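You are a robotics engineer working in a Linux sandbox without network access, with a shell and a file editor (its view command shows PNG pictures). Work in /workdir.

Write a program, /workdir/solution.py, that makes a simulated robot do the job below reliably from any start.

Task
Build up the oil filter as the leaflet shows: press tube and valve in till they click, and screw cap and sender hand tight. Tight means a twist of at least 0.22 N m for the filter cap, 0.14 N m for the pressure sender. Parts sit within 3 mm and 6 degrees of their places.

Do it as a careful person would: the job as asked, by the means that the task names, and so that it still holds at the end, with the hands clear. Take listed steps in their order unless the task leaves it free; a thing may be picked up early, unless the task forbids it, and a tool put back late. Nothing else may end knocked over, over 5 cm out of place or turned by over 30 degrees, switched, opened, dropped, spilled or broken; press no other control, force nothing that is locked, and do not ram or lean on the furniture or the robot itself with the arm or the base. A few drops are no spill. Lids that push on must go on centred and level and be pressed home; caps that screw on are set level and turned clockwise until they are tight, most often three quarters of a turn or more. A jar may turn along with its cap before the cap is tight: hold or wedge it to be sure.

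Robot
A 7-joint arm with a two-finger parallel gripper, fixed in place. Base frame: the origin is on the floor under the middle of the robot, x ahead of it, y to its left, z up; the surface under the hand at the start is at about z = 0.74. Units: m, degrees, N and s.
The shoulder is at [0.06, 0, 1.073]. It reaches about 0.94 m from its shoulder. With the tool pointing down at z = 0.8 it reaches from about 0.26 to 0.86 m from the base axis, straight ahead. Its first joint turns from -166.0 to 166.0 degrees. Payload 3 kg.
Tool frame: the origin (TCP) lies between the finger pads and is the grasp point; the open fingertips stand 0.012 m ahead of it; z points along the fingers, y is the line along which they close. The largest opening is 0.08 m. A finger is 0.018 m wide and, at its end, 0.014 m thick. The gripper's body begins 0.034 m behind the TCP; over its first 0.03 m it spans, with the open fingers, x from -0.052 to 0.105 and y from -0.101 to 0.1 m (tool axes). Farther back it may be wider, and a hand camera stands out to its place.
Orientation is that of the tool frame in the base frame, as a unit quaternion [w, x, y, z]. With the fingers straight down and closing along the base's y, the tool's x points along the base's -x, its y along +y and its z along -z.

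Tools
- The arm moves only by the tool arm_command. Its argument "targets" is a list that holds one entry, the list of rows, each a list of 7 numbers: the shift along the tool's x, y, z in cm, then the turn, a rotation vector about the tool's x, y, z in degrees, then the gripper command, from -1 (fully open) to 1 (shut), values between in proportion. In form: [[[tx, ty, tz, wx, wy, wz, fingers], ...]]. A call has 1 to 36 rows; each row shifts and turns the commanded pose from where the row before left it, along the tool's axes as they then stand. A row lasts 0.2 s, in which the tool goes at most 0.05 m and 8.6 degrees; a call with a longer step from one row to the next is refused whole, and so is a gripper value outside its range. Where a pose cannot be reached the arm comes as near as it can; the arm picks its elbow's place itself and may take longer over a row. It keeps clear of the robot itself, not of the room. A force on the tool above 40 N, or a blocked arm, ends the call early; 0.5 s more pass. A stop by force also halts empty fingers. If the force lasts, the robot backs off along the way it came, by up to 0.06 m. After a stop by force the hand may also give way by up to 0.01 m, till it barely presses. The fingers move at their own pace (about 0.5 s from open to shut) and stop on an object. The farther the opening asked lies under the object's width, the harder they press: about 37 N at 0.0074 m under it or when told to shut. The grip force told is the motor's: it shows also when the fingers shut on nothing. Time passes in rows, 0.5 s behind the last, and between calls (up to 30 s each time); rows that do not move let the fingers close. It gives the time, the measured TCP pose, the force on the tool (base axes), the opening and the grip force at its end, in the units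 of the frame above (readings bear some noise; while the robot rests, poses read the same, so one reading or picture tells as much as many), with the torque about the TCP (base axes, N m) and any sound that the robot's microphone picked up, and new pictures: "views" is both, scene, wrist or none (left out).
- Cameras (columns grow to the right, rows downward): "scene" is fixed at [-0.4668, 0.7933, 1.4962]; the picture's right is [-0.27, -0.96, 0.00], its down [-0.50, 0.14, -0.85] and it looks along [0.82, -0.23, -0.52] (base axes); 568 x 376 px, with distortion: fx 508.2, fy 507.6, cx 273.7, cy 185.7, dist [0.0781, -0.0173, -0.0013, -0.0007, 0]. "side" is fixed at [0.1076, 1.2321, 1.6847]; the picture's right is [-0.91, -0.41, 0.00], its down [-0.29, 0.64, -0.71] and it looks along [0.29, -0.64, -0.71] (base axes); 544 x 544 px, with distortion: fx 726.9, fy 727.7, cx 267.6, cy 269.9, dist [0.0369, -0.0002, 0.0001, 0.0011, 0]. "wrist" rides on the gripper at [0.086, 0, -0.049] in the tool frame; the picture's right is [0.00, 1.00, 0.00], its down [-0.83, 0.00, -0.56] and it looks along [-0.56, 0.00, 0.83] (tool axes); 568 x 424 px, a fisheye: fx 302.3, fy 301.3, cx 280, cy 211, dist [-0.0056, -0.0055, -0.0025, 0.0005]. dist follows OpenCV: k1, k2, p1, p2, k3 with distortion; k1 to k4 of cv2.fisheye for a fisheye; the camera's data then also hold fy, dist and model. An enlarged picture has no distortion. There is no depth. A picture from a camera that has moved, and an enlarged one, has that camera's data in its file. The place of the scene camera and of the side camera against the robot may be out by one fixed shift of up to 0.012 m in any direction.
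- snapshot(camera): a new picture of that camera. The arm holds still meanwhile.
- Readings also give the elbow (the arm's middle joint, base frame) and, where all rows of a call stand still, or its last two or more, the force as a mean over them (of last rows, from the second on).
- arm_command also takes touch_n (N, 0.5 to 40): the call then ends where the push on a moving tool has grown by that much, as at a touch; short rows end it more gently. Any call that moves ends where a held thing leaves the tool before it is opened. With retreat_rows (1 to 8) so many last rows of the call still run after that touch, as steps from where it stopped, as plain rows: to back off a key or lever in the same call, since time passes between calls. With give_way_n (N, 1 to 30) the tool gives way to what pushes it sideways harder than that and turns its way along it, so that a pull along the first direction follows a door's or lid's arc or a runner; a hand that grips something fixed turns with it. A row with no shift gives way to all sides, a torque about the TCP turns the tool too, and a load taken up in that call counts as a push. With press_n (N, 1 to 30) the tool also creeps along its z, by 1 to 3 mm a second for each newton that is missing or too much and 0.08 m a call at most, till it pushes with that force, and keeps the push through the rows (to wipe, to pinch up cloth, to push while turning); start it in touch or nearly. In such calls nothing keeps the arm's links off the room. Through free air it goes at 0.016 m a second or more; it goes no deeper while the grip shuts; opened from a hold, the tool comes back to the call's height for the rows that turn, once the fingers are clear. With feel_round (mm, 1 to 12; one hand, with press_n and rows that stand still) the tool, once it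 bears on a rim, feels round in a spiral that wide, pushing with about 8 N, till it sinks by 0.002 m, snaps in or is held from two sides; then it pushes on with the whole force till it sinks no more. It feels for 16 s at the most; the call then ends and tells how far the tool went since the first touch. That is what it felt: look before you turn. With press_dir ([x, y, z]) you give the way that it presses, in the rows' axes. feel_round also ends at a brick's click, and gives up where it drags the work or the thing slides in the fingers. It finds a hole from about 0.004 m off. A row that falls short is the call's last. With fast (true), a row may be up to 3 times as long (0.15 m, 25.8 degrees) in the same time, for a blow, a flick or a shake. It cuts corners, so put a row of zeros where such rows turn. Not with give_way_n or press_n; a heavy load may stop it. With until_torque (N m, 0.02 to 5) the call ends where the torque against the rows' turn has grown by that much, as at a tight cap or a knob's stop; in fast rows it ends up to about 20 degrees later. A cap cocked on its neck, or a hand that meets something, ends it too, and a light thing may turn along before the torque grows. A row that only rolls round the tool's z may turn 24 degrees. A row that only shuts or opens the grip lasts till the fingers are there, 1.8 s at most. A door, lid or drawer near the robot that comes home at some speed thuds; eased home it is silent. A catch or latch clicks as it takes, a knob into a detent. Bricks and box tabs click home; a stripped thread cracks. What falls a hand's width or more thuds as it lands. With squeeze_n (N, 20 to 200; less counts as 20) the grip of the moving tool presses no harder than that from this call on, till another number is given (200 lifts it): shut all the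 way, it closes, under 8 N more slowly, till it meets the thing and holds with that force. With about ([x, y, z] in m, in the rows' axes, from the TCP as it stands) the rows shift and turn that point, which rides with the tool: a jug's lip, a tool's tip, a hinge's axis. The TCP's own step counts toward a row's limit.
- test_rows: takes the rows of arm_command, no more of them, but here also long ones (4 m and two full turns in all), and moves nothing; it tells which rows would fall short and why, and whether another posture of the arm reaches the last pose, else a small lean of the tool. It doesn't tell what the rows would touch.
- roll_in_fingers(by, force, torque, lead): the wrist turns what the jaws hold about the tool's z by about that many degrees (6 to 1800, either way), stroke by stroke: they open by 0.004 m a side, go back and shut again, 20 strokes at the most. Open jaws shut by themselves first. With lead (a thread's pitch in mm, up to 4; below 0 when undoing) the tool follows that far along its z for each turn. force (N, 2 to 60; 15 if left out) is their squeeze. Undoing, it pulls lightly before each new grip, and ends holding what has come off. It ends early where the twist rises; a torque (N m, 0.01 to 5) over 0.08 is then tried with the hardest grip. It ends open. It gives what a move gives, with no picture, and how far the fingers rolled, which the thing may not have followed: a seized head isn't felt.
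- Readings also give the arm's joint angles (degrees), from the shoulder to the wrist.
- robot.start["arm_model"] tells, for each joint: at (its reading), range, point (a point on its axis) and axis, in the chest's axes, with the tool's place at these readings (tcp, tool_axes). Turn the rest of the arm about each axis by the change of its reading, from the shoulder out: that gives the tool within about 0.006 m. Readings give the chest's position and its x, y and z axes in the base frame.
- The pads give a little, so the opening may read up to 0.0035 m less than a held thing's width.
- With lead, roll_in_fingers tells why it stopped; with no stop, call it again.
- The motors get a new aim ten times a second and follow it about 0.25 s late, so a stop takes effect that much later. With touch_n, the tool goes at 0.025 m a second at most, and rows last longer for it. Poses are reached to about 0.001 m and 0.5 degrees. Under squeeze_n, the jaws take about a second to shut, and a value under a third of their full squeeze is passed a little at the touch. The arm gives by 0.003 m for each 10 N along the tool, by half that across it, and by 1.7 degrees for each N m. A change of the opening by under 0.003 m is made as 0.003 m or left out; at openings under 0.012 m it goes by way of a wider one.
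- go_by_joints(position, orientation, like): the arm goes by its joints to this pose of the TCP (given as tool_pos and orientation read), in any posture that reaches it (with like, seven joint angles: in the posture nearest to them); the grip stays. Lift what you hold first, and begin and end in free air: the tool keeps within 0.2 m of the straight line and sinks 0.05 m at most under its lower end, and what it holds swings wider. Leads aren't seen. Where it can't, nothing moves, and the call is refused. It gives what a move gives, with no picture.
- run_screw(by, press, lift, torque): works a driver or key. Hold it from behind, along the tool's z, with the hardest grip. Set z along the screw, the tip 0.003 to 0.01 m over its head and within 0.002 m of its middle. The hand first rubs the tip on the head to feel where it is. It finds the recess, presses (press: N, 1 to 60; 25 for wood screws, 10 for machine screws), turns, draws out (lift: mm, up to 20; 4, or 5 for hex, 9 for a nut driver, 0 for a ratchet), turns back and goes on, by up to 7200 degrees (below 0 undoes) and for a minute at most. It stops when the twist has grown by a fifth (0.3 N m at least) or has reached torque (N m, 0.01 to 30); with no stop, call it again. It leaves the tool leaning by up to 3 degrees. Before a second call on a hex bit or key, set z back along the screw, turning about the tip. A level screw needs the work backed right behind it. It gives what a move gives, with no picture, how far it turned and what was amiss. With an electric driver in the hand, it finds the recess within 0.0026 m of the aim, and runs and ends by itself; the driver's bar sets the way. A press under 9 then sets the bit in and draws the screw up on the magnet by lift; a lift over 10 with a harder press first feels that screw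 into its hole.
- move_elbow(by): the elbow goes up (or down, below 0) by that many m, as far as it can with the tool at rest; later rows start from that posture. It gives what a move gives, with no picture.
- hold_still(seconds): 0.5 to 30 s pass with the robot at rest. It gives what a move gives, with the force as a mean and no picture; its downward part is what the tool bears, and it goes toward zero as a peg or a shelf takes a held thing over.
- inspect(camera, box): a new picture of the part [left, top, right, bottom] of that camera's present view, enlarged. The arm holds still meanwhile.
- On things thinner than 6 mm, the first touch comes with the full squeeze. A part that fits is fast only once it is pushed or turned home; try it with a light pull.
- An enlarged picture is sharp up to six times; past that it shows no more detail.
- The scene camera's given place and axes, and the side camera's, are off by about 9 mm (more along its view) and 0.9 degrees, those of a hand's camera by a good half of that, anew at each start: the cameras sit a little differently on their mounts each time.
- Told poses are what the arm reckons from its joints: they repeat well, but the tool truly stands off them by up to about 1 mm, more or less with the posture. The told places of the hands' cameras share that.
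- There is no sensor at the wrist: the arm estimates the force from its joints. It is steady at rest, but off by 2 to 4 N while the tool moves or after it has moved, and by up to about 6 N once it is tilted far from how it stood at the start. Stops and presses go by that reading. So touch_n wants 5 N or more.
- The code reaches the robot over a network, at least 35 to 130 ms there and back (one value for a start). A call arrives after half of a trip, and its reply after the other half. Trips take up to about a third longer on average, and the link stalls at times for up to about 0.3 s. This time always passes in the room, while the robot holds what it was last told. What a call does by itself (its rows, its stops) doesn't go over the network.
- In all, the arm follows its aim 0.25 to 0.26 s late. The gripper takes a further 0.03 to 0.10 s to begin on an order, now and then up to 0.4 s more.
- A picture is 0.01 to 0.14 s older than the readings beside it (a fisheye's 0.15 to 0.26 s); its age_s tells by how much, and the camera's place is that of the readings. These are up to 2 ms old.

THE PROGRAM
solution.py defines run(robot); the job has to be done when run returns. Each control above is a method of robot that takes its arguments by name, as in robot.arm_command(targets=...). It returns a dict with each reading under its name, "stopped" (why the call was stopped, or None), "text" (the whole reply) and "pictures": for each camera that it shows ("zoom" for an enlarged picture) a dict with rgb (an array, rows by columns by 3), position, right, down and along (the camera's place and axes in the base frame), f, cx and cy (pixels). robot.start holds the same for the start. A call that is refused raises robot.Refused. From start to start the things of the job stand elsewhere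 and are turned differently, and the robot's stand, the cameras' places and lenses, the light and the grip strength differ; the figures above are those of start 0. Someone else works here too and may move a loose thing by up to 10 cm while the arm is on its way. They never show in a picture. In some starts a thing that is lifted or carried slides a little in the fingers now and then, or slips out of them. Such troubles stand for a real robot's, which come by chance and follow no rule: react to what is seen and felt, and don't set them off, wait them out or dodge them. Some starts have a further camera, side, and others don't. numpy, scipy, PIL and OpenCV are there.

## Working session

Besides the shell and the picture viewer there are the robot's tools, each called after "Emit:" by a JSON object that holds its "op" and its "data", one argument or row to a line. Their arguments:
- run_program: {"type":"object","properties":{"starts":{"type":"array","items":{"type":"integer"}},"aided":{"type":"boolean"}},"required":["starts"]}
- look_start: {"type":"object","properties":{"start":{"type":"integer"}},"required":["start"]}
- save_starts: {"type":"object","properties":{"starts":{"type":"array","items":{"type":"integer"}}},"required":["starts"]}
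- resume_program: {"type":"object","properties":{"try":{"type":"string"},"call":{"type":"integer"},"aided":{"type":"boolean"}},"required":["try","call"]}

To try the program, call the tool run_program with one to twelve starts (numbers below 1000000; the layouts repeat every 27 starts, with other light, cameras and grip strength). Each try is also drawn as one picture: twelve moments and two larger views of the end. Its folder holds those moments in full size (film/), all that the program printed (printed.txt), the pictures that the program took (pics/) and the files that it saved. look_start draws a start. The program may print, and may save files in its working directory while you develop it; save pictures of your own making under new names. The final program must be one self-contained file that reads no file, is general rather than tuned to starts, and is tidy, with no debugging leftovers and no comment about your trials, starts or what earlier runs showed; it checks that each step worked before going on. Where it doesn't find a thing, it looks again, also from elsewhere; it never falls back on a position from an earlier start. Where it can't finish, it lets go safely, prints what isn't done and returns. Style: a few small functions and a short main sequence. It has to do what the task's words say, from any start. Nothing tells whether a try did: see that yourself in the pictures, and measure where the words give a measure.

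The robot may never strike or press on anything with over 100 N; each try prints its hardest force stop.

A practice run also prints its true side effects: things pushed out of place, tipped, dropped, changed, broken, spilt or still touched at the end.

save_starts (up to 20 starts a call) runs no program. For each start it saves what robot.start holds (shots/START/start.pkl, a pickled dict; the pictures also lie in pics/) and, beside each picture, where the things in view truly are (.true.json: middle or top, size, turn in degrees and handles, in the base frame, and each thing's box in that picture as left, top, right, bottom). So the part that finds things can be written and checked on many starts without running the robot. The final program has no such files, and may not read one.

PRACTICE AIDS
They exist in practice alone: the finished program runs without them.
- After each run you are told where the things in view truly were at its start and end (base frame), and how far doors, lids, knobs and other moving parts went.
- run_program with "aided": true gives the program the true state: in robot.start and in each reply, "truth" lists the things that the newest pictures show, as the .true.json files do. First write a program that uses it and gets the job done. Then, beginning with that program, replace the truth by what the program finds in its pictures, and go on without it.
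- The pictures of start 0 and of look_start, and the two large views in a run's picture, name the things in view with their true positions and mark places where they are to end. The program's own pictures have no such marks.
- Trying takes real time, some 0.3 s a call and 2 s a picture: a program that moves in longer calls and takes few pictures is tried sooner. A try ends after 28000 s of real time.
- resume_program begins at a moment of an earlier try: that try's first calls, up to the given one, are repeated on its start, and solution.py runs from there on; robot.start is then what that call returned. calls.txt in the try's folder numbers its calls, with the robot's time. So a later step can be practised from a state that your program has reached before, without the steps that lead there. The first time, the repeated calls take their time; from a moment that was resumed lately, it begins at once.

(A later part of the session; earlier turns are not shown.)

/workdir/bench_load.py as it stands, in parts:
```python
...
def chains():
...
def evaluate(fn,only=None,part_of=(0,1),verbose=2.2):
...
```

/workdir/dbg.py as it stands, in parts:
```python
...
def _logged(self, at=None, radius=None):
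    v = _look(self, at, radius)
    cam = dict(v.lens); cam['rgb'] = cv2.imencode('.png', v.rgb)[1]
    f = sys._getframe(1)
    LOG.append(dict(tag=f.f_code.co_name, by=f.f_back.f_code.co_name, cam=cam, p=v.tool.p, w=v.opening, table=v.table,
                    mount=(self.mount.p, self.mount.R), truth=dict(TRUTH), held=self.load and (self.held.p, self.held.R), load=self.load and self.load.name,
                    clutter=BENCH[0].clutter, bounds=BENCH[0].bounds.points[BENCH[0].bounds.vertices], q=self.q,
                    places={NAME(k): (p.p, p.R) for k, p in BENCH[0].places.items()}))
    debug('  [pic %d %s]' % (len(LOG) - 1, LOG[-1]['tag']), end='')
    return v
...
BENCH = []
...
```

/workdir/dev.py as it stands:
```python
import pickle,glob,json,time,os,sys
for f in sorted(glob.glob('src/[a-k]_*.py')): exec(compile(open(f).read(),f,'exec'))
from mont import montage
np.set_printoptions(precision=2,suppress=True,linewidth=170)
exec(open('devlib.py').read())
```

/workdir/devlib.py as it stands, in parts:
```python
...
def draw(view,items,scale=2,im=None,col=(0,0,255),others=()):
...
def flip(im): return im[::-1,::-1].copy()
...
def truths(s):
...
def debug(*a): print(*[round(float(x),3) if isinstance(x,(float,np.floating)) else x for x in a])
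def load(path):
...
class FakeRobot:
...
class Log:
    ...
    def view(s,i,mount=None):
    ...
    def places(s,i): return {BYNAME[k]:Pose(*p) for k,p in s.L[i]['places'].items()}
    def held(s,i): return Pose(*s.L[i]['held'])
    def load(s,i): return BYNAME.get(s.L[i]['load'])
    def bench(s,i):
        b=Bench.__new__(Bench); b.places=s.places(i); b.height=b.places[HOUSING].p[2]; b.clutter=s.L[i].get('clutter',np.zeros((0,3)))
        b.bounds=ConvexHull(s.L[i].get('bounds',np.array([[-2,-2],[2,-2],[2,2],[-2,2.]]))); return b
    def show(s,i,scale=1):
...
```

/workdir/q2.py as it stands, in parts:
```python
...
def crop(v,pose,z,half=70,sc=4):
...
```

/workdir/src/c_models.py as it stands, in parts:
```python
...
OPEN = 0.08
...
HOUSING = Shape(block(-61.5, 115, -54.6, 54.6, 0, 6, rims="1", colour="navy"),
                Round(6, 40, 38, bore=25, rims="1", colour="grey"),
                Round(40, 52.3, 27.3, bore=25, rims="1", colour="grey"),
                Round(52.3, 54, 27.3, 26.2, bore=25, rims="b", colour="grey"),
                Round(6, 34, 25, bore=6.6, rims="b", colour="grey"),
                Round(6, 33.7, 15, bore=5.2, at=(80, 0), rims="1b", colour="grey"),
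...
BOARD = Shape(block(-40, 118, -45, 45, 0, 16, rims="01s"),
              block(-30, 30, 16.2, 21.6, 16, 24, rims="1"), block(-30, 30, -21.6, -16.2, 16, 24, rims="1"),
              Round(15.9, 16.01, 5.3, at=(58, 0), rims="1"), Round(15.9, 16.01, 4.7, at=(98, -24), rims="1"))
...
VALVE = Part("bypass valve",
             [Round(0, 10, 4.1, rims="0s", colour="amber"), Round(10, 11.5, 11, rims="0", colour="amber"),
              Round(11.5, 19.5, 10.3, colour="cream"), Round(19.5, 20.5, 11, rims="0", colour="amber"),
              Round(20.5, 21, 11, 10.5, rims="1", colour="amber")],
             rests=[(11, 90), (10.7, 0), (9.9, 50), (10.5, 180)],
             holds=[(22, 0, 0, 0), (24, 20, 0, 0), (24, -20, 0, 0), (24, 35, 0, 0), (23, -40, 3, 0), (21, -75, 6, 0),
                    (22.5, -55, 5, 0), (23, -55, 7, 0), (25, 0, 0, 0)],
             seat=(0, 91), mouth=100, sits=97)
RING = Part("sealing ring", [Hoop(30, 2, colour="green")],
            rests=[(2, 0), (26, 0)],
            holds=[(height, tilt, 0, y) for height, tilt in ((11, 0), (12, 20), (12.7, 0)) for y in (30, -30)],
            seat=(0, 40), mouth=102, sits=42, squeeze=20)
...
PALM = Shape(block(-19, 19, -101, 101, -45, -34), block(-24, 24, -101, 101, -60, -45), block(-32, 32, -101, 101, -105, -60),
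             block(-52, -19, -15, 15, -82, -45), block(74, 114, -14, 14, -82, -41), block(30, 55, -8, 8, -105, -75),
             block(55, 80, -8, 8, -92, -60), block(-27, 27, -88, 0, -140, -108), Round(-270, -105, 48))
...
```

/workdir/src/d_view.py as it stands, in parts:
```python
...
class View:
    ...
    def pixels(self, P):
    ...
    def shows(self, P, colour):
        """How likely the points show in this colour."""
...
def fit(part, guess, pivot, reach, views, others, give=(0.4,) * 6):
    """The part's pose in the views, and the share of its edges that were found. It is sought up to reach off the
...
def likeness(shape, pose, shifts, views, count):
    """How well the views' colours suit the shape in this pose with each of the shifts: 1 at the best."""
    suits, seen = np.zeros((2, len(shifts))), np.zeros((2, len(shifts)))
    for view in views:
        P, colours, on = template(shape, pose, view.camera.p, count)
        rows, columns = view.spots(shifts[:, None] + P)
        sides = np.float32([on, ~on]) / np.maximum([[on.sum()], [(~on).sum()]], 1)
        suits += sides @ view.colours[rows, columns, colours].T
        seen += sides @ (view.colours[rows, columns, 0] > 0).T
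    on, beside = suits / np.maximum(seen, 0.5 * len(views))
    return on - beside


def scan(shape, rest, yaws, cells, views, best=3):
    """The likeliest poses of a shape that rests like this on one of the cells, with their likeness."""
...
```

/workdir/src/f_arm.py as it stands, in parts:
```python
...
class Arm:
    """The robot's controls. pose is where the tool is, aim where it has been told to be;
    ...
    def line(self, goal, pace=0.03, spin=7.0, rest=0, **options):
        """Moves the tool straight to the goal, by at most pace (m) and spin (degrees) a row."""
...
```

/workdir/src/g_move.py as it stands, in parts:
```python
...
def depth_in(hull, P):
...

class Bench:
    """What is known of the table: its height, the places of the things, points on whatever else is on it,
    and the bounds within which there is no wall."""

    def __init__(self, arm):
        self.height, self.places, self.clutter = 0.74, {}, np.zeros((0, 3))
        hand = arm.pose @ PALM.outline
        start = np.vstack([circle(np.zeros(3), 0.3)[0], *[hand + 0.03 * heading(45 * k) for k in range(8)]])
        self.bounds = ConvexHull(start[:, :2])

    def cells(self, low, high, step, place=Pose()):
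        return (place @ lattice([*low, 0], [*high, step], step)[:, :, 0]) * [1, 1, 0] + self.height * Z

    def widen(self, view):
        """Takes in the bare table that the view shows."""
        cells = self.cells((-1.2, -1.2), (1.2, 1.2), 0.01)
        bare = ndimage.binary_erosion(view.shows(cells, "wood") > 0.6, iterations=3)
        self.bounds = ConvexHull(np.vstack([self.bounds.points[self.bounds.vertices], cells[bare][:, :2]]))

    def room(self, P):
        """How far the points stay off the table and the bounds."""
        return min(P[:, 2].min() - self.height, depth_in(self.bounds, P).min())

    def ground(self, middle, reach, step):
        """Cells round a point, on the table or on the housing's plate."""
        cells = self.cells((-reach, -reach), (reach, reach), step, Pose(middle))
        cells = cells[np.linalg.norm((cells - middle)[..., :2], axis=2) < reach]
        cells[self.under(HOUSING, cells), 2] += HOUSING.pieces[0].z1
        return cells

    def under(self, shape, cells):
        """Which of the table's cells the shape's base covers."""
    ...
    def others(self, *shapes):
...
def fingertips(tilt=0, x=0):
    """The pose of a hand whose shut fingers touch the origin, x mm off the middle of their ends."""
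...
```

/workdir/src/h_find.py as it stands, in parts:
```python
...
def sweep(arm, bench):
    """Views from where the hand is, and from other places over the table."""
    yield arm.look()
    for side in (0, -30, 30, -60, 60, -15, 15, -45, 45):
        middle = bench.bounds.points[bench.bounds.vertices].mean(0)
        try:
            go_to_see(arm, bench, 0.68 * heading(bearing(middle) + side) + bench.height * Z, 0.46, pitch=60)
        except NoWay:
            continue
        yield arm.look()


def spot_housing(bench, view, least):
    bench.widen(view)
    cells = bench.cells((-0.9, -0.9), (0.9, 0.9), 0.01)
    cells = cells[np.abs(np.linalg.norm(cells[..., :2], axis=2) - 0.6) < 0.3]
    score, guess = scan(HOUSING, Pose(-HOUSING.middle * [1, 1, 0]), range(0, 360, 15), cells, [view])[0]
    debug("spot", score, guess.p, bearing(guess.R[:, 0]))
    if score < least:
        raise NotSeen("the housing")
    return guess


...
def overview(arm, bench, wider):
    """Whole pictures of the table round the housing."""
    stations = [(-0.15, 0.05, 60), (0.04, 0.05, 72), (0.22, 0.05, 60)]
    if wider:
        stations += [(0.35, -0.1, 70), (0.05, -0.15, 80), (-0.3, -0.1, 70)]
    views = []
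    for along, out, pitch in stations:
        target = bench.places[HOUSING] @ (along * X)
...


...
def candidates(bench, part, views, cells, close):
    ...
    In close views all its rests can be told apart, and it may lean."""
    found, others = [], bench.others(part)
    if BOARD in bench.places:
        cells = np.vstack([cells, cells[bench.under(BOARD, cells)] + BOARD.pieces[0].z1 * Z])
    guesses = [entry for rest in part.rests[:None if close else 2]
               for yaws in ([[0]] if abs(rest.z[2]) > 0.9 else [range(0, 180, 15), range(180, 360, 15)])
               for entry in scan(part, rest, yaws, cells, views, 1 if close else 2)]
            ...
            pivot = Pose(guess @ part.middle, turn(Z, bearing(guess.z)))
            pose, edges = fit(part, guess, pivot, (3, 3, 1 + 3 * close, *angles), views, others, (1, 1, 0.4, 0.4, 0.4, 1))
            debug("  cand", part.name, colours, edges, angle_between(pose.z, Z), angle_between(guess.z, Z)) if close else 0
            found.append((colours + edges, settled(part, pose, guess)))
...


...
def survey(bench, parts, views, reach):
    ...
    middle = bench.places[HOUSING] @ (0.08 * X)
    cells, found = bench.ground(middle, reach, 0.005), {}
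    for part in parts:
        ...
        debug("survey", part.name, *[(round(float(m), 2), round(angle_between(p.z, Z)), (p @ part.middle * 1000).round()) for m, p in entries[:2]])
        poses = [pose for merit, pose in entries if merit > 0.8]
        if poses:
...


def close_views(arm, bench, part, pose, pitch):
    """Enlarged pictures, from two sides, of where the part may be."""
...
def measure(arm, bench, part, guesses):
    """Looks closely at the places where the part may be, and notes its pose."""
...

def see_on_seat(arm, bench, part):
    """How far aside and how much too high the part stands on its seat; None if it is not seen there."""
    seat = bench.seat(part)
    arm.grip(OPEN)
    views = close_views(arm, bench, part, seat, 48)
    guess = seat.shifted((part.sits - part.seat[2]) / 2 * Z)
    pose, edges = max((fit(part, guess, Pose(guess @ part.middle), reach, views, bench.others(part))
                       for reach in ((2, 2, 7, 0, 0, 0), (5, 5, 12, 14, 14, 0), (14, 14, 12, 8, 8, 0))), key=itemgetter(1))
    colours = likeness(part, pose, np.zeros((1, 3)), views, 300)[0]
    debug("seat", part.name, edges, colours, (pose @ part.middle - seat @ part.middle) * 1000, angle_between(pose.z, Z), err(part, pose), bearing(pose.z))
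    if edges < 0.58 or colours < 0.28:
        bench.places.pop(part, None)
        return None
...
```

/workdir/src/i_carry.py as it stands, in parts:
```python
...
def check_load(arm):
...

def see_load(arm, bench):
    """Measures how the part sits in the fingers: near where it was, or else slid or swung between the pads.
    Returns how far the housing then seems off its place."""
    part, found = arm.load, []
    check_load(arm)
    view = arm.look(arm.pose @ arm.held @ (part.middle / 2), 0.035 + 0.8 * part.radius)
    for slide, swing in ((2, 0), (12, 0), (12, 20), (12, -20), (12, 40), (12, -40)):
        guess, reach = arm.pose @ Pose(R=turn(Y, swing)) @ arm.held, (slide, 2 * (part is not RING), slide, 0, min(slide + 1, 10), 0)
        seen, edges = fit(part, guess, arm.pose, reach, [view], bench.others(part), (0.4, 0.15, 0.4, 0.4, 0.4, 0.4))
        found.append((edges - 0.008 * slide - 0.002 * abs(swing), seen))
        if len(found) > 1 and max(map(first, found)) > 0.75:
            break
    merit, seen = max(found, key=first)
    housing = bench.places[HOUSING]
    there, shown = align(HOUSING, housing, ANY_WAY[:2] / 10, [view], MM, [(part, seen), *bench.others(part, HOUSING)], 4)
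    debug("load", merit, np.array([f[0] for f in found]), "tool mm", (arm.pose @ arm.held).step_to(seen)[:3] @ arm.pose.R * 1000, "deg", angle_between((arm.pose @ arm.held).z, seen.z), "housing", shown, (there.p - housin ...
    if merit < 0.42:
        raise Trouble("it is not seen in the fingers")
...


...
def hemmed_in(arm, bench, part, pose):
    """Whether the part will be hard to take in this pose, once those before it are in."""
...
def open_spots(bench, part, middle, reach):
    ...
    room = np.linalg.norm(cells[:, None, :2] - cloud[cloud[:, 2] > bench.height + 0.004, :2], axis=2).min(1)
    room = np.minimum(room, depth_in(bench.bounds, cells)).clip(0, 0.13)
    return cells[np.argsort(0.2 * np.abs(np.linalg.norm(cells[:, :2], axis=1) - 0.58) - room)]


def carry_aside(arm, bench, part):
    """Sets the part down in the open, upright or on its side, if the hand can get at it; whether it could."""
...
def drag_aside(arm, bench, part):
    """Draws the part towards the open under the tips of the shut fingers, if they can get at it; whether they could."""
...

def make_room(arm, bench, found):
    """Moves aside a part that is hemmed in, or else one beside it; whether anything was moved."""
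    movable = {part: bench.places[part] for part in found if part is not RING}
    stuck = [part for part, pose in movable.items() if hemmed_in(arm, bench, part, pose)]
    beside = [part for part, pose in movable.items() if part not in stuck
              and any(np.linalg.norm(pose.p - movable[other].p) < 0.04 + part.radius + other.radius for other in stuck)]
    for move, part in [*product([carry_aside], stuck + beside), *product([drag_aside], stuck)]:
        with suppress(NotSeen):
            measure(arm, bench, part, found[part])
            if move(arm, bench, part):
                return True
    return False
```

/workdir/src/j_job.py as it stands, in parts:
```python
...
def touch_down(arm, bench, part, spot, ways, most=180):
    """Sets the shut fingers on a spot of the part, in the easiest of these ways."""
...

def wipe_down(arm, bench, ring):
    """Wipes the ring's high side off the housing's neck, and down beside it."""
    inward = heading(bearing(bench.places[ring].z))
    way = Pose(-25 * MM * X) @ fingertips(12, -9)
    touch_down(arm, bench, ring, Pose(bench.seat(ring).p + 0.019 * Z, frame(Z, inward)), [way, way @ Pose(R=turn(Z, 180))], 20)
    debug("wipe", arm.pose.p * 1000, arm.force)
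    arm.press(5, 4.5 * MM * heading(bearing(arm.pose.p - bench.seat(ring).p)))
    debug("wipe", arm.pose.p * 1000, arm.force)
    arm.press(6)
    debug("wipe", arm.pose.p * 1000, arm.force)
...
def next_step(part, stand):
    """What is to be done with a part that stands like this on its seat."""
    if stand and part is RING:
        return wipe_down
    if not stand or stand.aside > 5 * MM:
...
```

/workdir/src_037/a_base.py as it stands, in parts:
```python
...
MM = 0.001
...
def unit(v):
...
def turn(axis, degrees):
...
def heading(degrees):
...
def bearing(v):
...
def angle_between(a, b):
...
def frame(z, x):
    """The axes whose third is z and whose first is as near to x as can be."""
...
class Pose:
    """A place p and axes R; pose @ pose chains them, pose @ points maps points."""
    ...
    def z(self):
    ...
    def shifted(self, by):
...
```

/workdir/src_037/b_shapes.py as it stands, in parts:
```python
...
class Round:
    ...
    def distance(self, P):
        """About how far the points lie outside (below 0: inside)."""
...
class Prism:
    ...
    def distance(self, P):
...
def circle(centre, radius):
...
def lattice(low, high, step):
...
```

```bash
cd /workdir && python - <<'E'
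s=open('src/g_move.py').read()
a=s.index('class Bench'); b=s.index('    def room(self')
s=s[:a]+'''class Bench:
    """What is known of the table: its height, the outline of its top, the places of the things, points on whatever
    else is on it, and the bounds within which there is no wall."""

    def __init__(self, arm):
        self.height, self.places, self.clutter = 0.74, {}, np.zeros((0, 3))
        hand = arm.pose @ PALM.outline
        start = np.vstack([circle(np.zeros(3), 0.3)[0], *[hand + 0.03 * heading(45 * k) for k in range(8)]])
        self.top, self.bounds = ConvexHull(circle(arm.pose.p, 0.01)[0][:, :2]), ConvexHull(start[:, :2])

    def cells(self, low, high, step, place=Pose()):
        return (place @ lattice([*low, 0], [*high, step], step)[:, :, 0]) * [1, 1, 0] + self.height * Z

    def widen(self, view):
        """Takes in the bare table that the view shows."""
        cells = self.cells((-1.2, -1.2), (1.2, 1.2), 0.01)
        bare = cells[ndimage.binary_erosion(view.shows(cells, "wood") > 0.6, iterations=3)][:, :2]
        self.top, self.bounds = (ConvexHull(np.vstack([hull.points[hull.vertices], bare])) for hull in (self.top, self.bounds))

    def in_reach(self, cells):
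        """Those of the cells that are on the table and within the arm's reach."""
        return cells[(depth_in(self.top, cells) > -0.03) & (np.linalg.norm(cells[..., :2], axis=-1) < 0.95)]

'''+s[b:]
open('src/g_move.py','w').write(s)

s=open('src/h_find.py').read()
s=s.replace("""        middle = bench.bounds.points[bench.bounds.vertices].mean(0)
""","""        middle = bench.in_reach(bench.cells((-1, -1), (1, 1), 0.01)).mean(0)
""")
s=s.replace("""    cells = bench.cells((-0.9, -0.9), (0.9, 0.9), 0.01)
    cells = cells[np.abs(np.linalg.norm(cells[..., :2], axis=2) - 0.6) < 0.3]
""","""    cells = bench.in_reach(bench.cells((-1, -1), (1, 1), 0.01))
""")
s=s.replace("cells, found = bench.ground(middle, reach, 0.005), {}","cells, found = bench.in_reach(bench.ground(middle, reach, 0.005)), {}")
s=s.replace("""    stations = [(-0.15, 0.05, 60), (0.04, 0.05, 72), (0.22, 0.05, 60)]
    if wider:
        stations += [(0.35, -0.1, 70), (0.05, -0.15, 80), (-0.3, -0.1, 70)]
""","""    stations = [(-0.15, 0.05, 60), (0.04, 0.05, 72), (0.22, 0.05, 60), (0.04, -0.12, 76)]
    if wider:
        stations += [(0.35, -0.1, 70), (-0.3, -0.1, 70), (0.04, 0.18, 80)]
""")
open('src/h_find.py','w').write(s)
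s=open('src/d_view.py').read()
s=s.replace("np.maximum(seen, 0.5 * len(views))","np.maximum(seen, 0.5 * min(len(views), 3))")
open('src/d_view.py','w').write(s)
s=open('src/i_carry.py').read()
s=s.replace("room = np.minimum(room, depth_in(bench.bounds, cells)).clip(0, 0.13)","room = np.minimum(room, depth_in(bench.top, cells)).clip(0, 0.13)")
open('src/i_carry.py','w').write(s)
s=open('dbg.py').read()
s=s.replace("bounds=BENCH[0].bounds.points[BENCH[0].bounds.vertices],","bounds=BENCH[0].bounds.points[BENCH[0].bounds.vertices], top=BENCH[0].top.points[BENCH[0].top.vertices],")
open('dbg.py','w').write(s)
s=open('devlib.py').read()
s=s.replace("b.bounds=ConvexHull(s.L[i].get('bounds',np.array([[-2,-2],[2,-2],[2,2],[-2,2.]]))); return b","b.bounds=ConvexHull(s.L[i].get('bounds',np.array([[-2,-2],[2,-2],[2,2],[-2,2.]]))); b.top=ConvexHull(s.L[i].get('top',circle(b.places[HOUSING].p,0.01)[0][:,:2])); return b")
open('devlib.py','w').write(s)
E
cat > y3.py <<'E'
exec(open('dev.py').read())
L=Log('042_start60')
groups=[]; 
for i,d in enumerate(L.L):
    if d['tag']=='overview':
        if L.L[i-1]['tag']!='overview' or (len(groups[-1])==3 and i+3<len(L.L) and L.L[i+5]['tag']=='overview' and L.L[groups[-1][0]-1]['tag']!='overview' and np.linalg.norm(d['p']-L.L[groups[-1][0]]['p'])<0.01): groups.append([])
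        groups[-1].append(i)
G=[g for g in groups if len(g)==6]
for g in G[int(sys.argv[1])::4][:3]:
  for sel,reach in ((g,0.6),([g[0],g[1],g[2],g[4]],0.4)):
    V=[L.view(i) for i in sel]; b=L.bench(g[-1]+1)
    for v in V: b.widen(v)
    b.places.pop(VALVE,None)
    cells=b.in_reach(b.ground(b.places[HOUSING]@(0.08*X),reach,0.005))
    out=[]
    for rest in VALVE.rests[:3]:
        for yaws in ([[0]] if abs(rest.z[2]) > 0.9 else [range(0, 180, 15), range(180, 360, 15)]):
            for c,guess in scan(VALVE,rest,yaws,cells,V,2):
                pivot = Pose(guess @ VALVE.middle, turn(Z, bearing(guess.z)))
                pose,e=fit(VALVE,guess,pivot,(3,3,1,0,0,4),V,b.others(VALVE),(1, 1, 0.4, 0.4, 0.4, 1))
                out.append((round(float(c),2),round(float(e),2),round(angle_between(guess.z,Z)),*(pose@VALVE.middle*1000).round().astype(int).tolist()))
    print(len(V),len(cells),sorted(out,key=lambda o:-o[0]-o[1])[:6])
E
(OMP_NUM_THREADS=1 python y3.py 0 > v/bl0.txt 2>&1 & OMP_NUM_THREADS=1 python y3.py 1 > v/bl1.txt 2>&1; wait); cat v/bl0.txt v/bl1.txt
```

```text
Traceback (most recent call last):
  File "/workdir/y3.py", line 6, in <module>
    if L.L[i-1]['tag']!='overview' or (len(groups[-1])==3 and i+3<len(L.L) and L.L[i+5]['tag']=='overview' and L.L[groups[-1][0]-1]['tag']!='overview' and np.linalg.norm(d['p']-L.L[groups[-1][0]]['p'])<0.01): groups.append([])
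                                                                               ~~~^^^^^
IndexError: list index out of range
Traceback (most recent call last):
  File "/workdir/y3.py", line 6, in <module>
    if L.L[i-1]['tag']!='overview' or (len(groups[-1])==3 and i+3<len(L.L) and L.L[i+5]['tag']=='overview' and L.L[groups[-1][0]-1]['tag']!='overview' and np.linalg.norm(d['p']-L.L[groups[-1][0]]['p'])<0.01): groups.append([])
                                                                               ~~~^^^^^
IndexError: list index out of range
```

```bash
cd /workdir && python - <<'E'
s=open('y3.py').read()
a=s.index('groups=[]'); b=s.index('for g in G[')
s=s[:a]+"G=[list(range(i,i+6)) for i in (82,91,100,109)]\n"+s[b:].replace("G[int(sys.argv[1])::4][:3]","G[int(sys.argv[1])::2]")
open('y3.py','w').write(s)
E
(OMP_NUM_THREADS=1 python y3.py 0 > v/bl0.txt 2>&1 & OMP_NUM_THREADS=1 python y3.py 1 > v/bl1.txt 2>&1; wait); cat v/bl0.txt v/bl1.txt
```

```text
6 24322 [(0.54, 0.81, 50, 375, 378, 747), (0.49, 0.8, 0, 374, 388, 747), (0.37, 0.76, 90, 372, 386, 749), (0.39, 0.72, 90, 377, 381, 748), (0.4, 0.7, 50, 378, 389, 747), (0.39, 0.67, 90, 249, 397, 749)]
4 16531 [(0.62, 0.91, 0, 377, 383, 748), (0.57, 0.74, 50, 378, 378, 748), (0.41, 0.82, 90, 378, 385, 749), (0.51, 0.65, 50, 373, 383, 748), (0.3, 0.86, 50, 252, 393, 747), (0.2, 0.94, 0, 254, 395, 750)]
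6 24547 [(0.51, 0.82, 50, 169, 565, 748), (0.47, 0.83, 50, 171, 568, 748), (0.44, 0.83, 90, 171, 565, 751), (0.43, 0.8, 90, 174, 565, 747), (0.42, 0.79, 0, 174, 565, 747), (0.31, 0.74, 50, 251, 390, 747)]
4 16531 [(0.55, 0.83, 50, 168, 566, 747), (0.51, 0.87, 50, 172, 568, 749), (0.45, 0.83, 0, 175, 565, 748), (0.46, 0.81, 90, 169, 565, 748), (0.49, 0.76, 90, 175, 566, 748), (0.32, 0.85, 50, 254, 390, 747)]
6 24547 [(0.51, 0.77, 50, 169, 564, 748), (0.46, 0.77, 50, 172, 569, 747), (0.42, 0.72, 0, 176, 564, 749), (0.19, 0.46, 0, 250, 402, 749), (0.25, 0.29, 90, -63, 524, 749), (0.21, 0.27, 50, -46, 506, 748)]
4 16531 [(0.57, 0.87, 50, 173, 567, 750), (0.49, 0.85, 0, 177, 564, 749), (0.47, 0.86, 50, 175, 569, 749), (0.45, 0.85, 90, 171, 566, 749), (0.5, 0.79, 90, 177, 565, 750), (0.36, 0.8, 90, 251, 397, 749)]
6 24318 [(0.52, 0.79, 50, 171, 565, 748), (0.51, 0.78, 50, 170, 564, 748), (0.42, 0.82, 90, 172, 565, 751), (0.44, 0.78, 90, 176, 565, 748), (0.42, 0.78, 0, 176, 565, 747), (0.41, 0.78, 50, 173, 569, 748)]
4 16531 [(0.55, 0.81, 50, 171, 569, 748), (0.46, 0.84, 0, 177, 564, 748), (0.48, 0.81, 90, 177, 565, 749), (0.48, 0.78, 90, 176, 566, 749), (0.34, 0.78, 50, 249, 394, 748), (0.42, 0.69, 50, 175, 565, 750)]
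```

```bash
cd /workdir && python - <<'E'
s=open('src/h_find.py').read()
s=s.replace('''    found, others = [], bench.others(part)
    if BOARD in bench.places:
''','''    found, others = [], bench.others(part)
    for other, place in bench.others(part, HOUSING, BOARD) * (not close):
        cells = cells[other.distance(place.inv @ (cells + 0.01 * Z)) > 4 * MM]
    if BOARD in bench.places:
''')
s=s.replace("""            pose, edges = fit(part, guess, pivot, (3, 3, 1 + 3 * close, *angles), views, others, (1, 1, 0.4, 0.4, 0.4, 1))
""","""            give = (1, 1, 0.4 * close, 0.4 * close, 0.4 * close, 1)
            pose, edges = fit(part, guess, pivot, (3, 3, 4 * close, *angles), views, others, give)
""")
s=s.replace("poses = [pose for merit, pose in entries if merit > 0.8]","poses = [pose for merit, pose in entries if merit > 0.6]")
a=s.index('def see_on_seat')
s=s[:a]+'''def see_on_seat(arm, bench, part):
    """How far aside and how much too high the part stands on its seat; None if it is not seen there."""
    seat = bench.seat(part)
    arm.grip(OPEN)
    views = close_views(arm, bench, part, seat, 48)
    upright = seat.shifted((part.sits - part.seat[2]) / 2 * Z)
    searches = [(upright, reach) for reach in ((2, 2, 7, 0, 0, 0), (5, 5, 12, 14, 14, 0), (14, 14, 12, 8, 8, 0))]
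    if part is RING:
        searches += [(seat @ Pose(0.035 * Z, turn(heading(way), 33)), (4, 4, 20, 14, 14, 0)) for way in range(0, 360, 45)]
    pose, edges = max((fit(part, guess, Pose(guess @ part.middle), reach, views, bench.others(part))
                       for guess, reach in searches), key=itemgetter(1))
'''+s[s.index('    colours = likeness(part, pose, np.zeros((1, 3))'):]
open('src/h_find.py','w').write(s)

s=open('src/i_carry.py').read()
a=s.index('def make_room')
s=s[:a]+'''def make_room(arm, bench, found):
    """Moves aside a part that is hemmed in, or else one beside it; whether anything was moved."""
    def measured(part):
        with suppress(NotSeen):
            measure(arm, bench, part, found[part])
            return True

    movable, places = [part for part in found if part is not RING], bench.places
    stuck = [part for part in movable
             if hemmed_in(arm, bench, part, places[part]) and measured(part) and hemmed_in(arm, bench, part, places[part])]
    beside = [part for part in movable if part not in stuck
              and any(np.linalg.norm(places[part].p - places[other].p) < 0.04 + part.radius + other.radius for other in stuck)]
    return (any(carry_aside(arm, bench, part) for part in stuck)
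            or any(measured(part) and carry_aside(arm, bench, part) for part in beside)
            or any(drag_aside(arm, bench, part) for part in stuck))
'''
a=s.index('def see_load'); b=s.index('    merit, seen = max(found')
s=s[:a]+'''def see_load(arm, bench):
    """Measures how the part sits in the fingers: near where it was, or else slid or swung between the pads; the ring
    may also tip about its cord. Returns how far the housing then seems off its place."""
    part, pads, found = arm.load, arm.pose @ Pose(6 * MM * Z), []
    check_load(arm)
    view = arm.look(arm.pose @ arm.held @ (part.middle / 2), 0.035 + 0.8 * part.radius)
    across, tips = (0, (0, 20, -20)) if part is RING else (2, (0,))
    searches = [(2, 3, 0, 0)] + [(12, 10, swing, tip) for swing in (0, 20, -20, 40, -40) for tip in tips]
    for slide, sway, swing, tip in searches:
        guess = pads @ Pose(R=turn(Y, swing) @ turn(X, tip)) @ pads.inv @ arm.pose @ arm.held
        seen, edges = fit(part, guess, pads, (slide, across, slide, sway * (part is RING), sway, 0), [view], bench.others(part),
                          (0.4, 0.15, 0.4, 0.4, 0.4, 0.4))
        found.append((edges - 0.008 * slide - 0.002 * abs(swing), seen))
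        if len(found) > 1 and max(map(first, found)) > 0.75:
            break
'''+s[b:]
s=s.replace("if merit < 0.42:","if merit < 0.52:")
open('src/i_carry.py','w').write(s)

s=open('src/j_job.py').read()
a=s.index('def wipe_down'); b=s.index('    debug("wipe", arm.pose.p * 1000, arm.force)')
s=s[:a]+'''def wipe_down(arm, bench, ring):
    """Wipes the ring's high side off the top of the element or of the housing's neck, and down beside it."""
    pose = bench.places[ring]
    on_element = (pose @ ring.outline)[:, 2].max() > bench.height + 0.072
    edge, height = (20.5 * MM, 0.102) if on_element else (25 * MM, 0.059)
    way = Pose(-edge * X) @ fingertips(12, -9)
    spot = Pose(bench.places[HOUSING].p + height * Z, frame(Z, pose.z))
    touch_down(arm, bench, ring, spot, [way, way @ Pose(R=turn(Z, 180))], 20)
'''+s[b:]
s=s.replace("    if stand and part is RING:\n","    if stand and part is RING:\n")
open('src/j_job.py','w').write(s)
s=open('src/c_models.py').read()
s=s.replace("seat=(0, 91), mouth=100, sits=97)","seat=(0, 91), mouth=100, sits=95.3)")
open('src/c_models.py','w').write(s)
E
grep -h -A1 "^lowered 9" runs/04[12]_*/debug.txt | grep "lowered\|felt" | cut -c1-40 | tr '\n' ';'; echo
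cat > y4.py <<'E'
exec(open('dev.py').read())
L=Log('042_start62')
class LA:
    def grip(s,o): pass
    def look(s,*a): return s.v
arm=LA(); arm.load=RING; arm.held=L.held(52); arm.width=0.004; arm.hold=RING.holds[0]
for i in (52,53,54):
    arm.v=L.view(i); arm.pose=arm.v.tool; T=L.L[i]['truth'][RING.name]
    err=lambda part,pose:'E%s %.0f/%s'%(((pose@part.middle-T['centre'])*1e3).round(1),angle_between(pose.z,Z),T.get('tilt'))
    t=time.time(); see_load(arm,L.bench(i)); print(time.time()-t)
for i in (56,67):
    V=[L.view(i),L.view(i+1)]; close_views=lambda *a:V; T=L.L[i]['truth'][RING.name]; b=L.bench(i)
    t=time.time(); print(see_on_seat(arm,b,RING),time.time()-t)
arm=Arm(FakeRobot(62)); touch_with_fingertips=lambda a,b,tool:print('tool',tool.p,tool.z); arm.press=lambda *a:None; arm.shift=lambda *a:None
wipe_down(arm,b,RING)
E
python y4.py; python y3.py 0 >/dev/null 2>&1 & python z9.py 041_start12 | grep -A1 "ring" | cut -c1-120; wait
```

```text
lowered 92.203 [0.2 1.6 2.9] False;lowered 97.423 [1.4 0.1 1.1] False;lowered 91.897 [ 1.1 -0.1  3. ] False;lowered 98.983 [-0.5 -2.  -1.5] False;lowered 91.922 [-0.8 -0.3  2.7] False;lowered 92.087 [ 0.2 -0.8  1.9] False;lowered 97.697 [ 0.9 -1.9  4.2] False;lowered 98.829 [ 0.7 -0.8  3.6] False;lowered 91.627 [ 0.5  0.6 -3.3] False;lowered 90.581 [-0.8  0.3  0.4] True;lowered 91.815 [-0.6 -1.3  1.7] False;lowered 92.136 [-0.1  0.4  3.9] False;lowered 97.619 [ 1.4  4.  -0.5] False;lowered 92.473 [-1.8 -1.3  0.7] False;lowered 92.732 [ 2.7  2.9 -1.6] False;lowered 91.699 [-0.8 -2.  -0.3] False;lowered 98.11 [-2.   0.  -0.3] False;felt 95.803 [0.4 1.3 7.7] None [0.4  0.5;lowered 91.166 [-0.2 -0.7  0.6] False;lowered 91.073 [-0.6  0.2  1. ] False;lowered 98.108 [-1.  -1.1 -0.1] False;
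load 0.661 [0.49 0.37 0.34 0.66 0.42 0.3  0.5  0.36 0.3  0.36 0.31 0.29 0.37 0.27 0.3  0.38] tool mm [-5.11  0.01 -8.43] deg 20.41 housing 0.842 [2.01 0.56] E[0.7 1.6 0.9] 20/21
1.5148961544036865
load 0.747 [0.75 0.67 0.37 0.44 0.54 0.56 0.38 0.48 0.34 0.39 0.35 0.35 0.19 0.31 0.33 0.4 ] tool mm [-0.51 -0.4   1.  ] deg 1.121 housing 0.85 [ 0.65 -0.32] E[1.6 2.2 0. ] 22/21
1.3973875045776367
load 0.793 [0.79 0.71] tool mm [ 0.61 -0.07 -0.96] deg 1.351 housing 0.882 [ 0.11 -2.13] E[0.5 1.9 0.2] 20/21
0.26221323013305664
seat sealing ring 0.872 0.743 [ 0.8  -1.54 41.23] 37.995 E[ 0.7 -1.2  0.8] 38/38 -78.749
Stand(aside=np.float64(0.0029402656822669075), high=np.float64(0.060509359400956156)) 3.238243818283081
seat sealing ring 0.878 0.73 [ 2.04 -0.23 40.57] 37.814 E[2.  0.1 0.2] 38/38 -80.838
Stand(aside=np.float64(0.002663090344590206), high=np.float64(0.05976259633943362)) 3.101738929748535
touch 1.0
tool [0.4  0.56 0.85] [ 0.03 -0.21 -0.98]
wipe [  53.8  503.9 1038.3] [0. 0. 0.]
wipe [  53.8  503.9 1038.3] [0. 0. 0.]
wipe [  53.8  503.9 1038.3] [0. 0. 0.]
041_start12 44  - g ring None 0.62 -0.00 [ 2.  0. 32.] 45 b-44  3s
041_start12 62 + g ring [ 2.74 17.68] 0.93 0.63 [ 2. -1.  9.] 16 b-33 E[-0.  0. -0.]/17 3s
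041_start12 62  - er cap None 0.40 0.06 [10. -6.  4.] 2 b-135  3s
041_start12 64 + g ring [0.59 0.78] 0.95 0.60 [-0.  0.  0.] 1 b-43 E[ 0. -0.  0.]/0 3s
041_start12 64  - er cap None 0.35 0.04 [ 1.  0. -1.] 0 b-125  2s
```

```bash
cd /workdir && python - <<'E'
s=open('src/h_find.py').read()
a=s.index('    pose, edges = max((fit(part, guess, Pose(guess @ part.middle), reach'); b=s.index('    debug("seat"')
s=s[:a]+'''    fits = [fit(part, guess, Pose(guess @ part.middle), reach, views, bench.others(part)) for guess, reach in searches]
    pose, edges, colours = max(((pose, edges, likeness(part, pose, np.zeros((1, 3)), views, 300)[0]) for pose, edges in fits),
                               key=lambda entry: entry[1] + entry[2] / 2)
'''+s[b:]
open('src/h_find.py','w').write(s)
E
cat > bl1.py <<'E'
exec(open('bench_load.py').read())
class LA:
    def look(s,*a): return s.v
out=[]; debug=lambda *a:out.append(a[2])
def fn(part,v,held,b):
    arm=LA(); arm.v=v; arm.pose=v.tool; arm.load=part; arm.held=held; arm.width=1; arm.hold=part.holds[0]
    try: see_load(arm,b)
    except Trouble: print('NOT SEEN',part.name,out[-1])
    M.append(out[-1].max())
    return v.tool@arm.held,out[-1][:7]
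M=[]
if sys.argv[1]=='c': chains()
else: evaluate(fn,part_of=(int(sys.argv[1]),2),verbose=2.8); print(np.sort(M)[:12])
E
python bl1.py c; (OMP_NUM_THREADS=1 python bl1.py 0 > v/bl0.txt 2>&1 & OMP_NUM_THREADS=1 python bl1.py 1 > v/bl1.txt 2>&1; wait); cat v/bl0.txt; echo; cat v/bl1.txt
```

```text
042_start52 87  valve before [ 0.1  0.4 -0.9] after [-9.4  0.5 10.3] tilt 1/0 [0.76 0.82]
042_start52 88  valve before [-9.4  0.  10.5] after [-9.5 -0.3 10.6] tilt 5/6 [0.89 0.81]
042_start52 89  valve before [-8.6  1.1 10.2] after [-8.7  0.9 10.2] tilt 5/6 [0.92 0.84]
042_start60 55 e tube before [-3.5 -0.8 -2.2] after [-2.4 -2.7 -1.9] tilt 2/2 [0.89 0.81]
042_start60 56 e tube before [-2.  -3.3 -1.9] after [-2.  -3.6 -1.7] tilt 1/0 [0.89 0.81]
042_start60 57 e tube before [-2.2 -3.4 -1.6] after [-2.1 -3.6 -1.6] tilt 0/0 [0.87 0.79]
centre tube 48 med 1.20 p90 1.92 max 4.5 tilt p90 0.8 max 2.1
filter element 42 med 1.18 p90 1.97 max 2.7 tilt p90 0.6 max 0.8
bypass valve 40 med 1.19 p90 2.31 max 14.2 tilt p90 3.1 max 3.9
sealing ring 28 med 1.18 p90 1.89 max 2.4 tilt p90 1.0 max 1.7
filter cap 26 med 1.00 p90 1.41 max 1.7 tilt p90 0.6 max 0.7
pressure sender 24 med 1.18 p90 1.74 max 2.0 tilt p90 0.5 max 0.7
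[0.66 0.69 0.71 0.72 0.75 0.76 0.76 0.76 0.76 0.78 0.78 0.78]

037_start3 72 er cap before [-0.6  0.8 -1. ] after [ 2.2 -0.6  1.2] tilt 4/0 [0.71 0.63 0.49 0.27 0.19 0.09]
037_start5 64 g ring before [-0.2 -0.9 -0.3] after [-2.5 -1.   1.9] tilt 2/0 [0.62 0.54 0.48 0.35 0.5  0.23 0.4 ]
037_start5 65 g ring before [-2.7 -1.6  1.1] after [-2.7 -1.5  1. ] tilt 1/1 [0.64 0.56 0.51 0.51 0.44 0.44 0.42]
centre tube 39 med 1.02 p90 1.69 max 2.2 tilt p90 0.9 max 1.0
filter element 39 med 1.09 p90 1.64 max 2.1 tilt p90 0.5 max 0.8
bypass valve 39 med 1.46 p90 2.19 max 2.7 tilt p90 2.7 max 3.5
sealing ring 27 med 1.29 p90 2.73 max 3.3 tilt p90 1.5 max 1.8
filter cap 24 med 1.03 p90 1.53 max 2.6 tilt p90 0.9 max 4.0
pressure sender 24 med 0.97 p90 1.35 max 1.4 tilt p90 0.8 max 1.0
[0.62 0.64 0.66 0.7  0.71 0.73 0.75 0.75 0.76 0.76 0.77 0.78]
```

```bash
cd /workdir && cat > bl2.py <<'E'
exec(open('bench_load.py').read())
C=chains(); ims=[]
for run,i in (('042_start52',87),('042_start60',55),('041_start14',35)):
    c=[c for c in C['runs/'+run] if c[0]['i']==i][0]
    L=Log.__new__(Log); L.L=c; held=L.held(0); part=L.load(0); d=c[0]
    v=L.view(0); b=L.bench(0); T=d['truth'][part.name]; row=[]
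    pads=v.tool@Pose(6*MM*Z)
    for reach in ((2,2,2,0,3,0),(12,2,12,0,10,0)):
        seen,e=fit(part,v.tool@held,pads,reach,[v],b.others(part),(0.4,0.15,0.4,0.4,0.4,0.4)); print(e,(seen@part.middle-T['centre'])*1e3@v.tool.R)
        u=v.pixels(v.tool@held@part.middle)*3; r=int(part.radius*1.2*v.lens['f']/np.linalg.norm(v.camera.p-seen@part.middle)*3)
        im=draw(v,[(part,seen)],3,others=b.others(part)); crop=lambda im:cv2.resize(flip(im[max(0,int(u[1])-r):int(u[1])+r,max(0,int(u[0])-r):int(u[0])+r]),(400,400))
        row.append(crop(im))
    row.append(crop(draw(v,[],3))); ims.append(np.hstack(row))
cv2.imwrite('v/a.png',np.vstack(ims))
E
python bl2.py
```

```text
0.7722772277227723 [-3.03  0.41  2.07]
0.9158878504672897 [-9.41  0.5  10.26]
0.9016393442622951 [-2.39 -2.73 -1.91]
0.9016393442622951 [-2.39 -2.73 -1.91]
0.8210526315789474 [-0.35 -1.4   1.47]
0.8333333333333334 [-2.07 -1.4   2.49]
```

View /workdir/v/a.png

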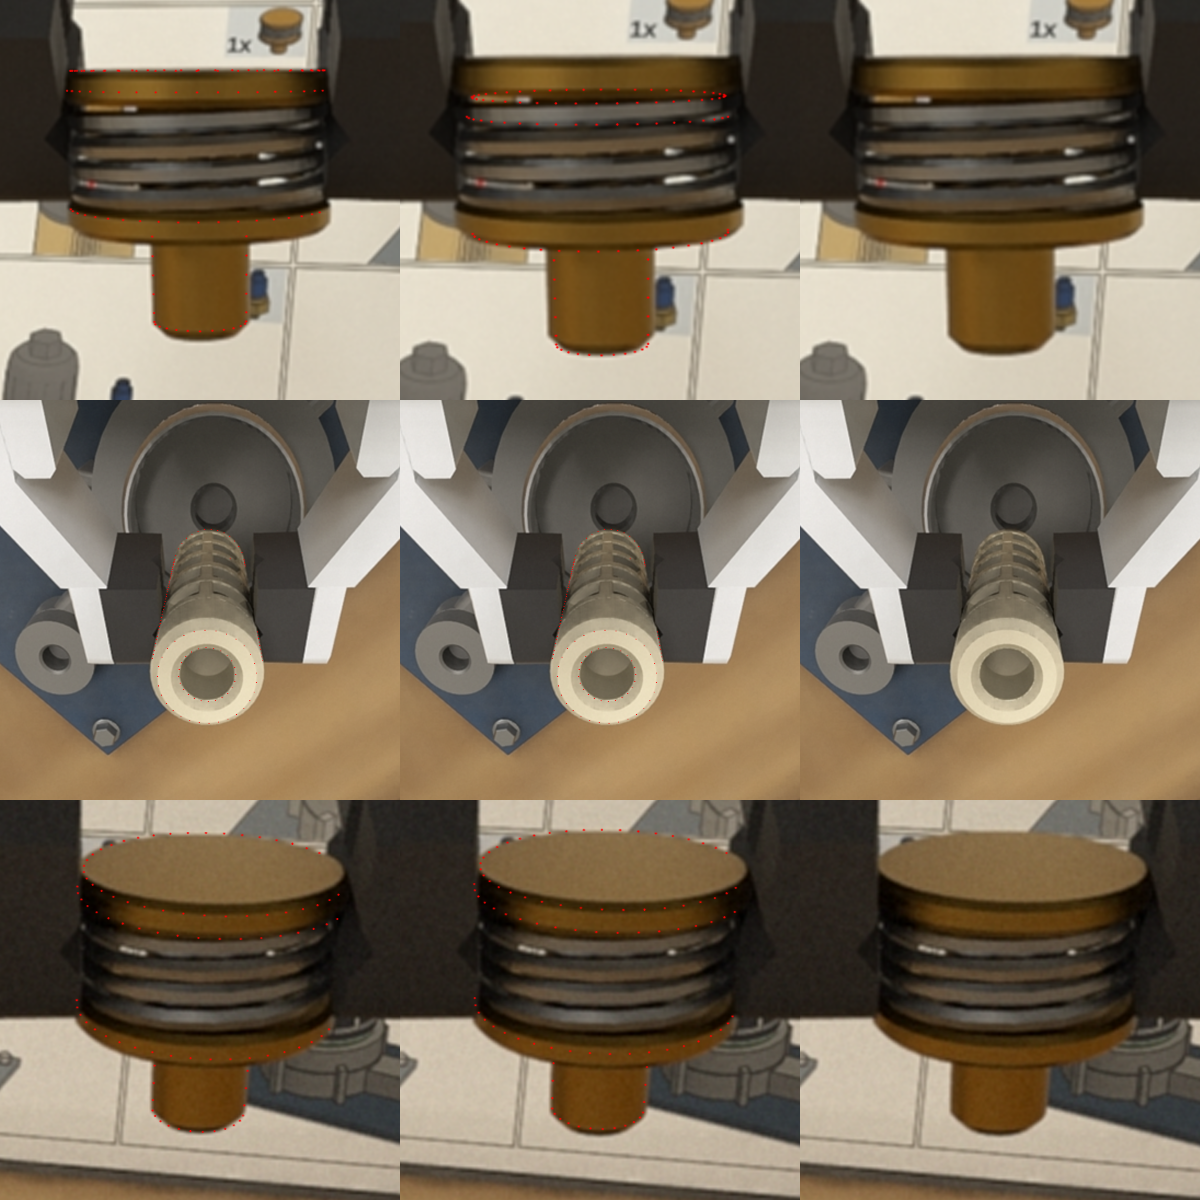

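```bash
cd /workdir && cat > bl3.py <<'E'
exec(open('bench_load.py').read())
print(truths(0)['bypass valve'])
C=chains(); items=[]
for run,cs in C.items():
    for c in cs:
        if c[0]['load']!='bypass valve': continue
        L=Log.__new__(Log); L.L=c
        d=c[0]; v=L.view(0); T=d['truth']['bypass valve']; pose=v.tool@L.held(0)
        el=90-angle_between(pose.z,v.camera.p-pose@VALVE.middle)
        if np.linalg.norm(pose@VALVE.middle-T['centre'])<2.2e-3 and el<22: items.append((run,el,v,pose))
print([(r[5:],round(e)) for r,e,v,p in items])
ims=[]
for run,el,v,pose in sorted(items,key=lambda i:i[1])[:3]:
    # rectified view in the plane through the axis that faces the camera
    side=unit(np.cross(pose.z,v.camera.p-pose.p)); g=lattice([-14,-4],[14,25],1/16)
    P=pose.p+g[...,:1]*MM*side+g[...,1:]*MM*pose.z
    u=np.float32(v.pixels(P)); im=cv2.remap(v.rgb[...,::-1],u[...,0],u[...,1],cv2.INTER_CUBIC).transpose(1,0,2)[::-1].copy()
    im=np.uint8(np.clip(im*1.5,0,255))
    for z in range(-2,25,2):
        y=int((25-z)*16); cv2.line(im,(0,y),(25,y),(0,0,255),1); cv2.line(im,(423,y),(448,y),(0,0,255),1); cv2.putText(im,str(z),(2,y-2),0,0.4,(0,255,0),1)
    ims.append(im)
cv2.imwrite('v/a.png',np.hstack(ims))
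E
python bl3.py
```

```text
{'name': 'bypass valve', 'centre': [0.365, 0.392, 0.751], 'size': [0.022, 0.022, 0.022], 'yaw': -59.0, 'tilt': 0, 'foot_top_z': [0.74, 0.761], 'box': [337, 247, 347, 258]}
[('037_start2', 17), ('042_start41', 14), ('042_start52', 6)]
```

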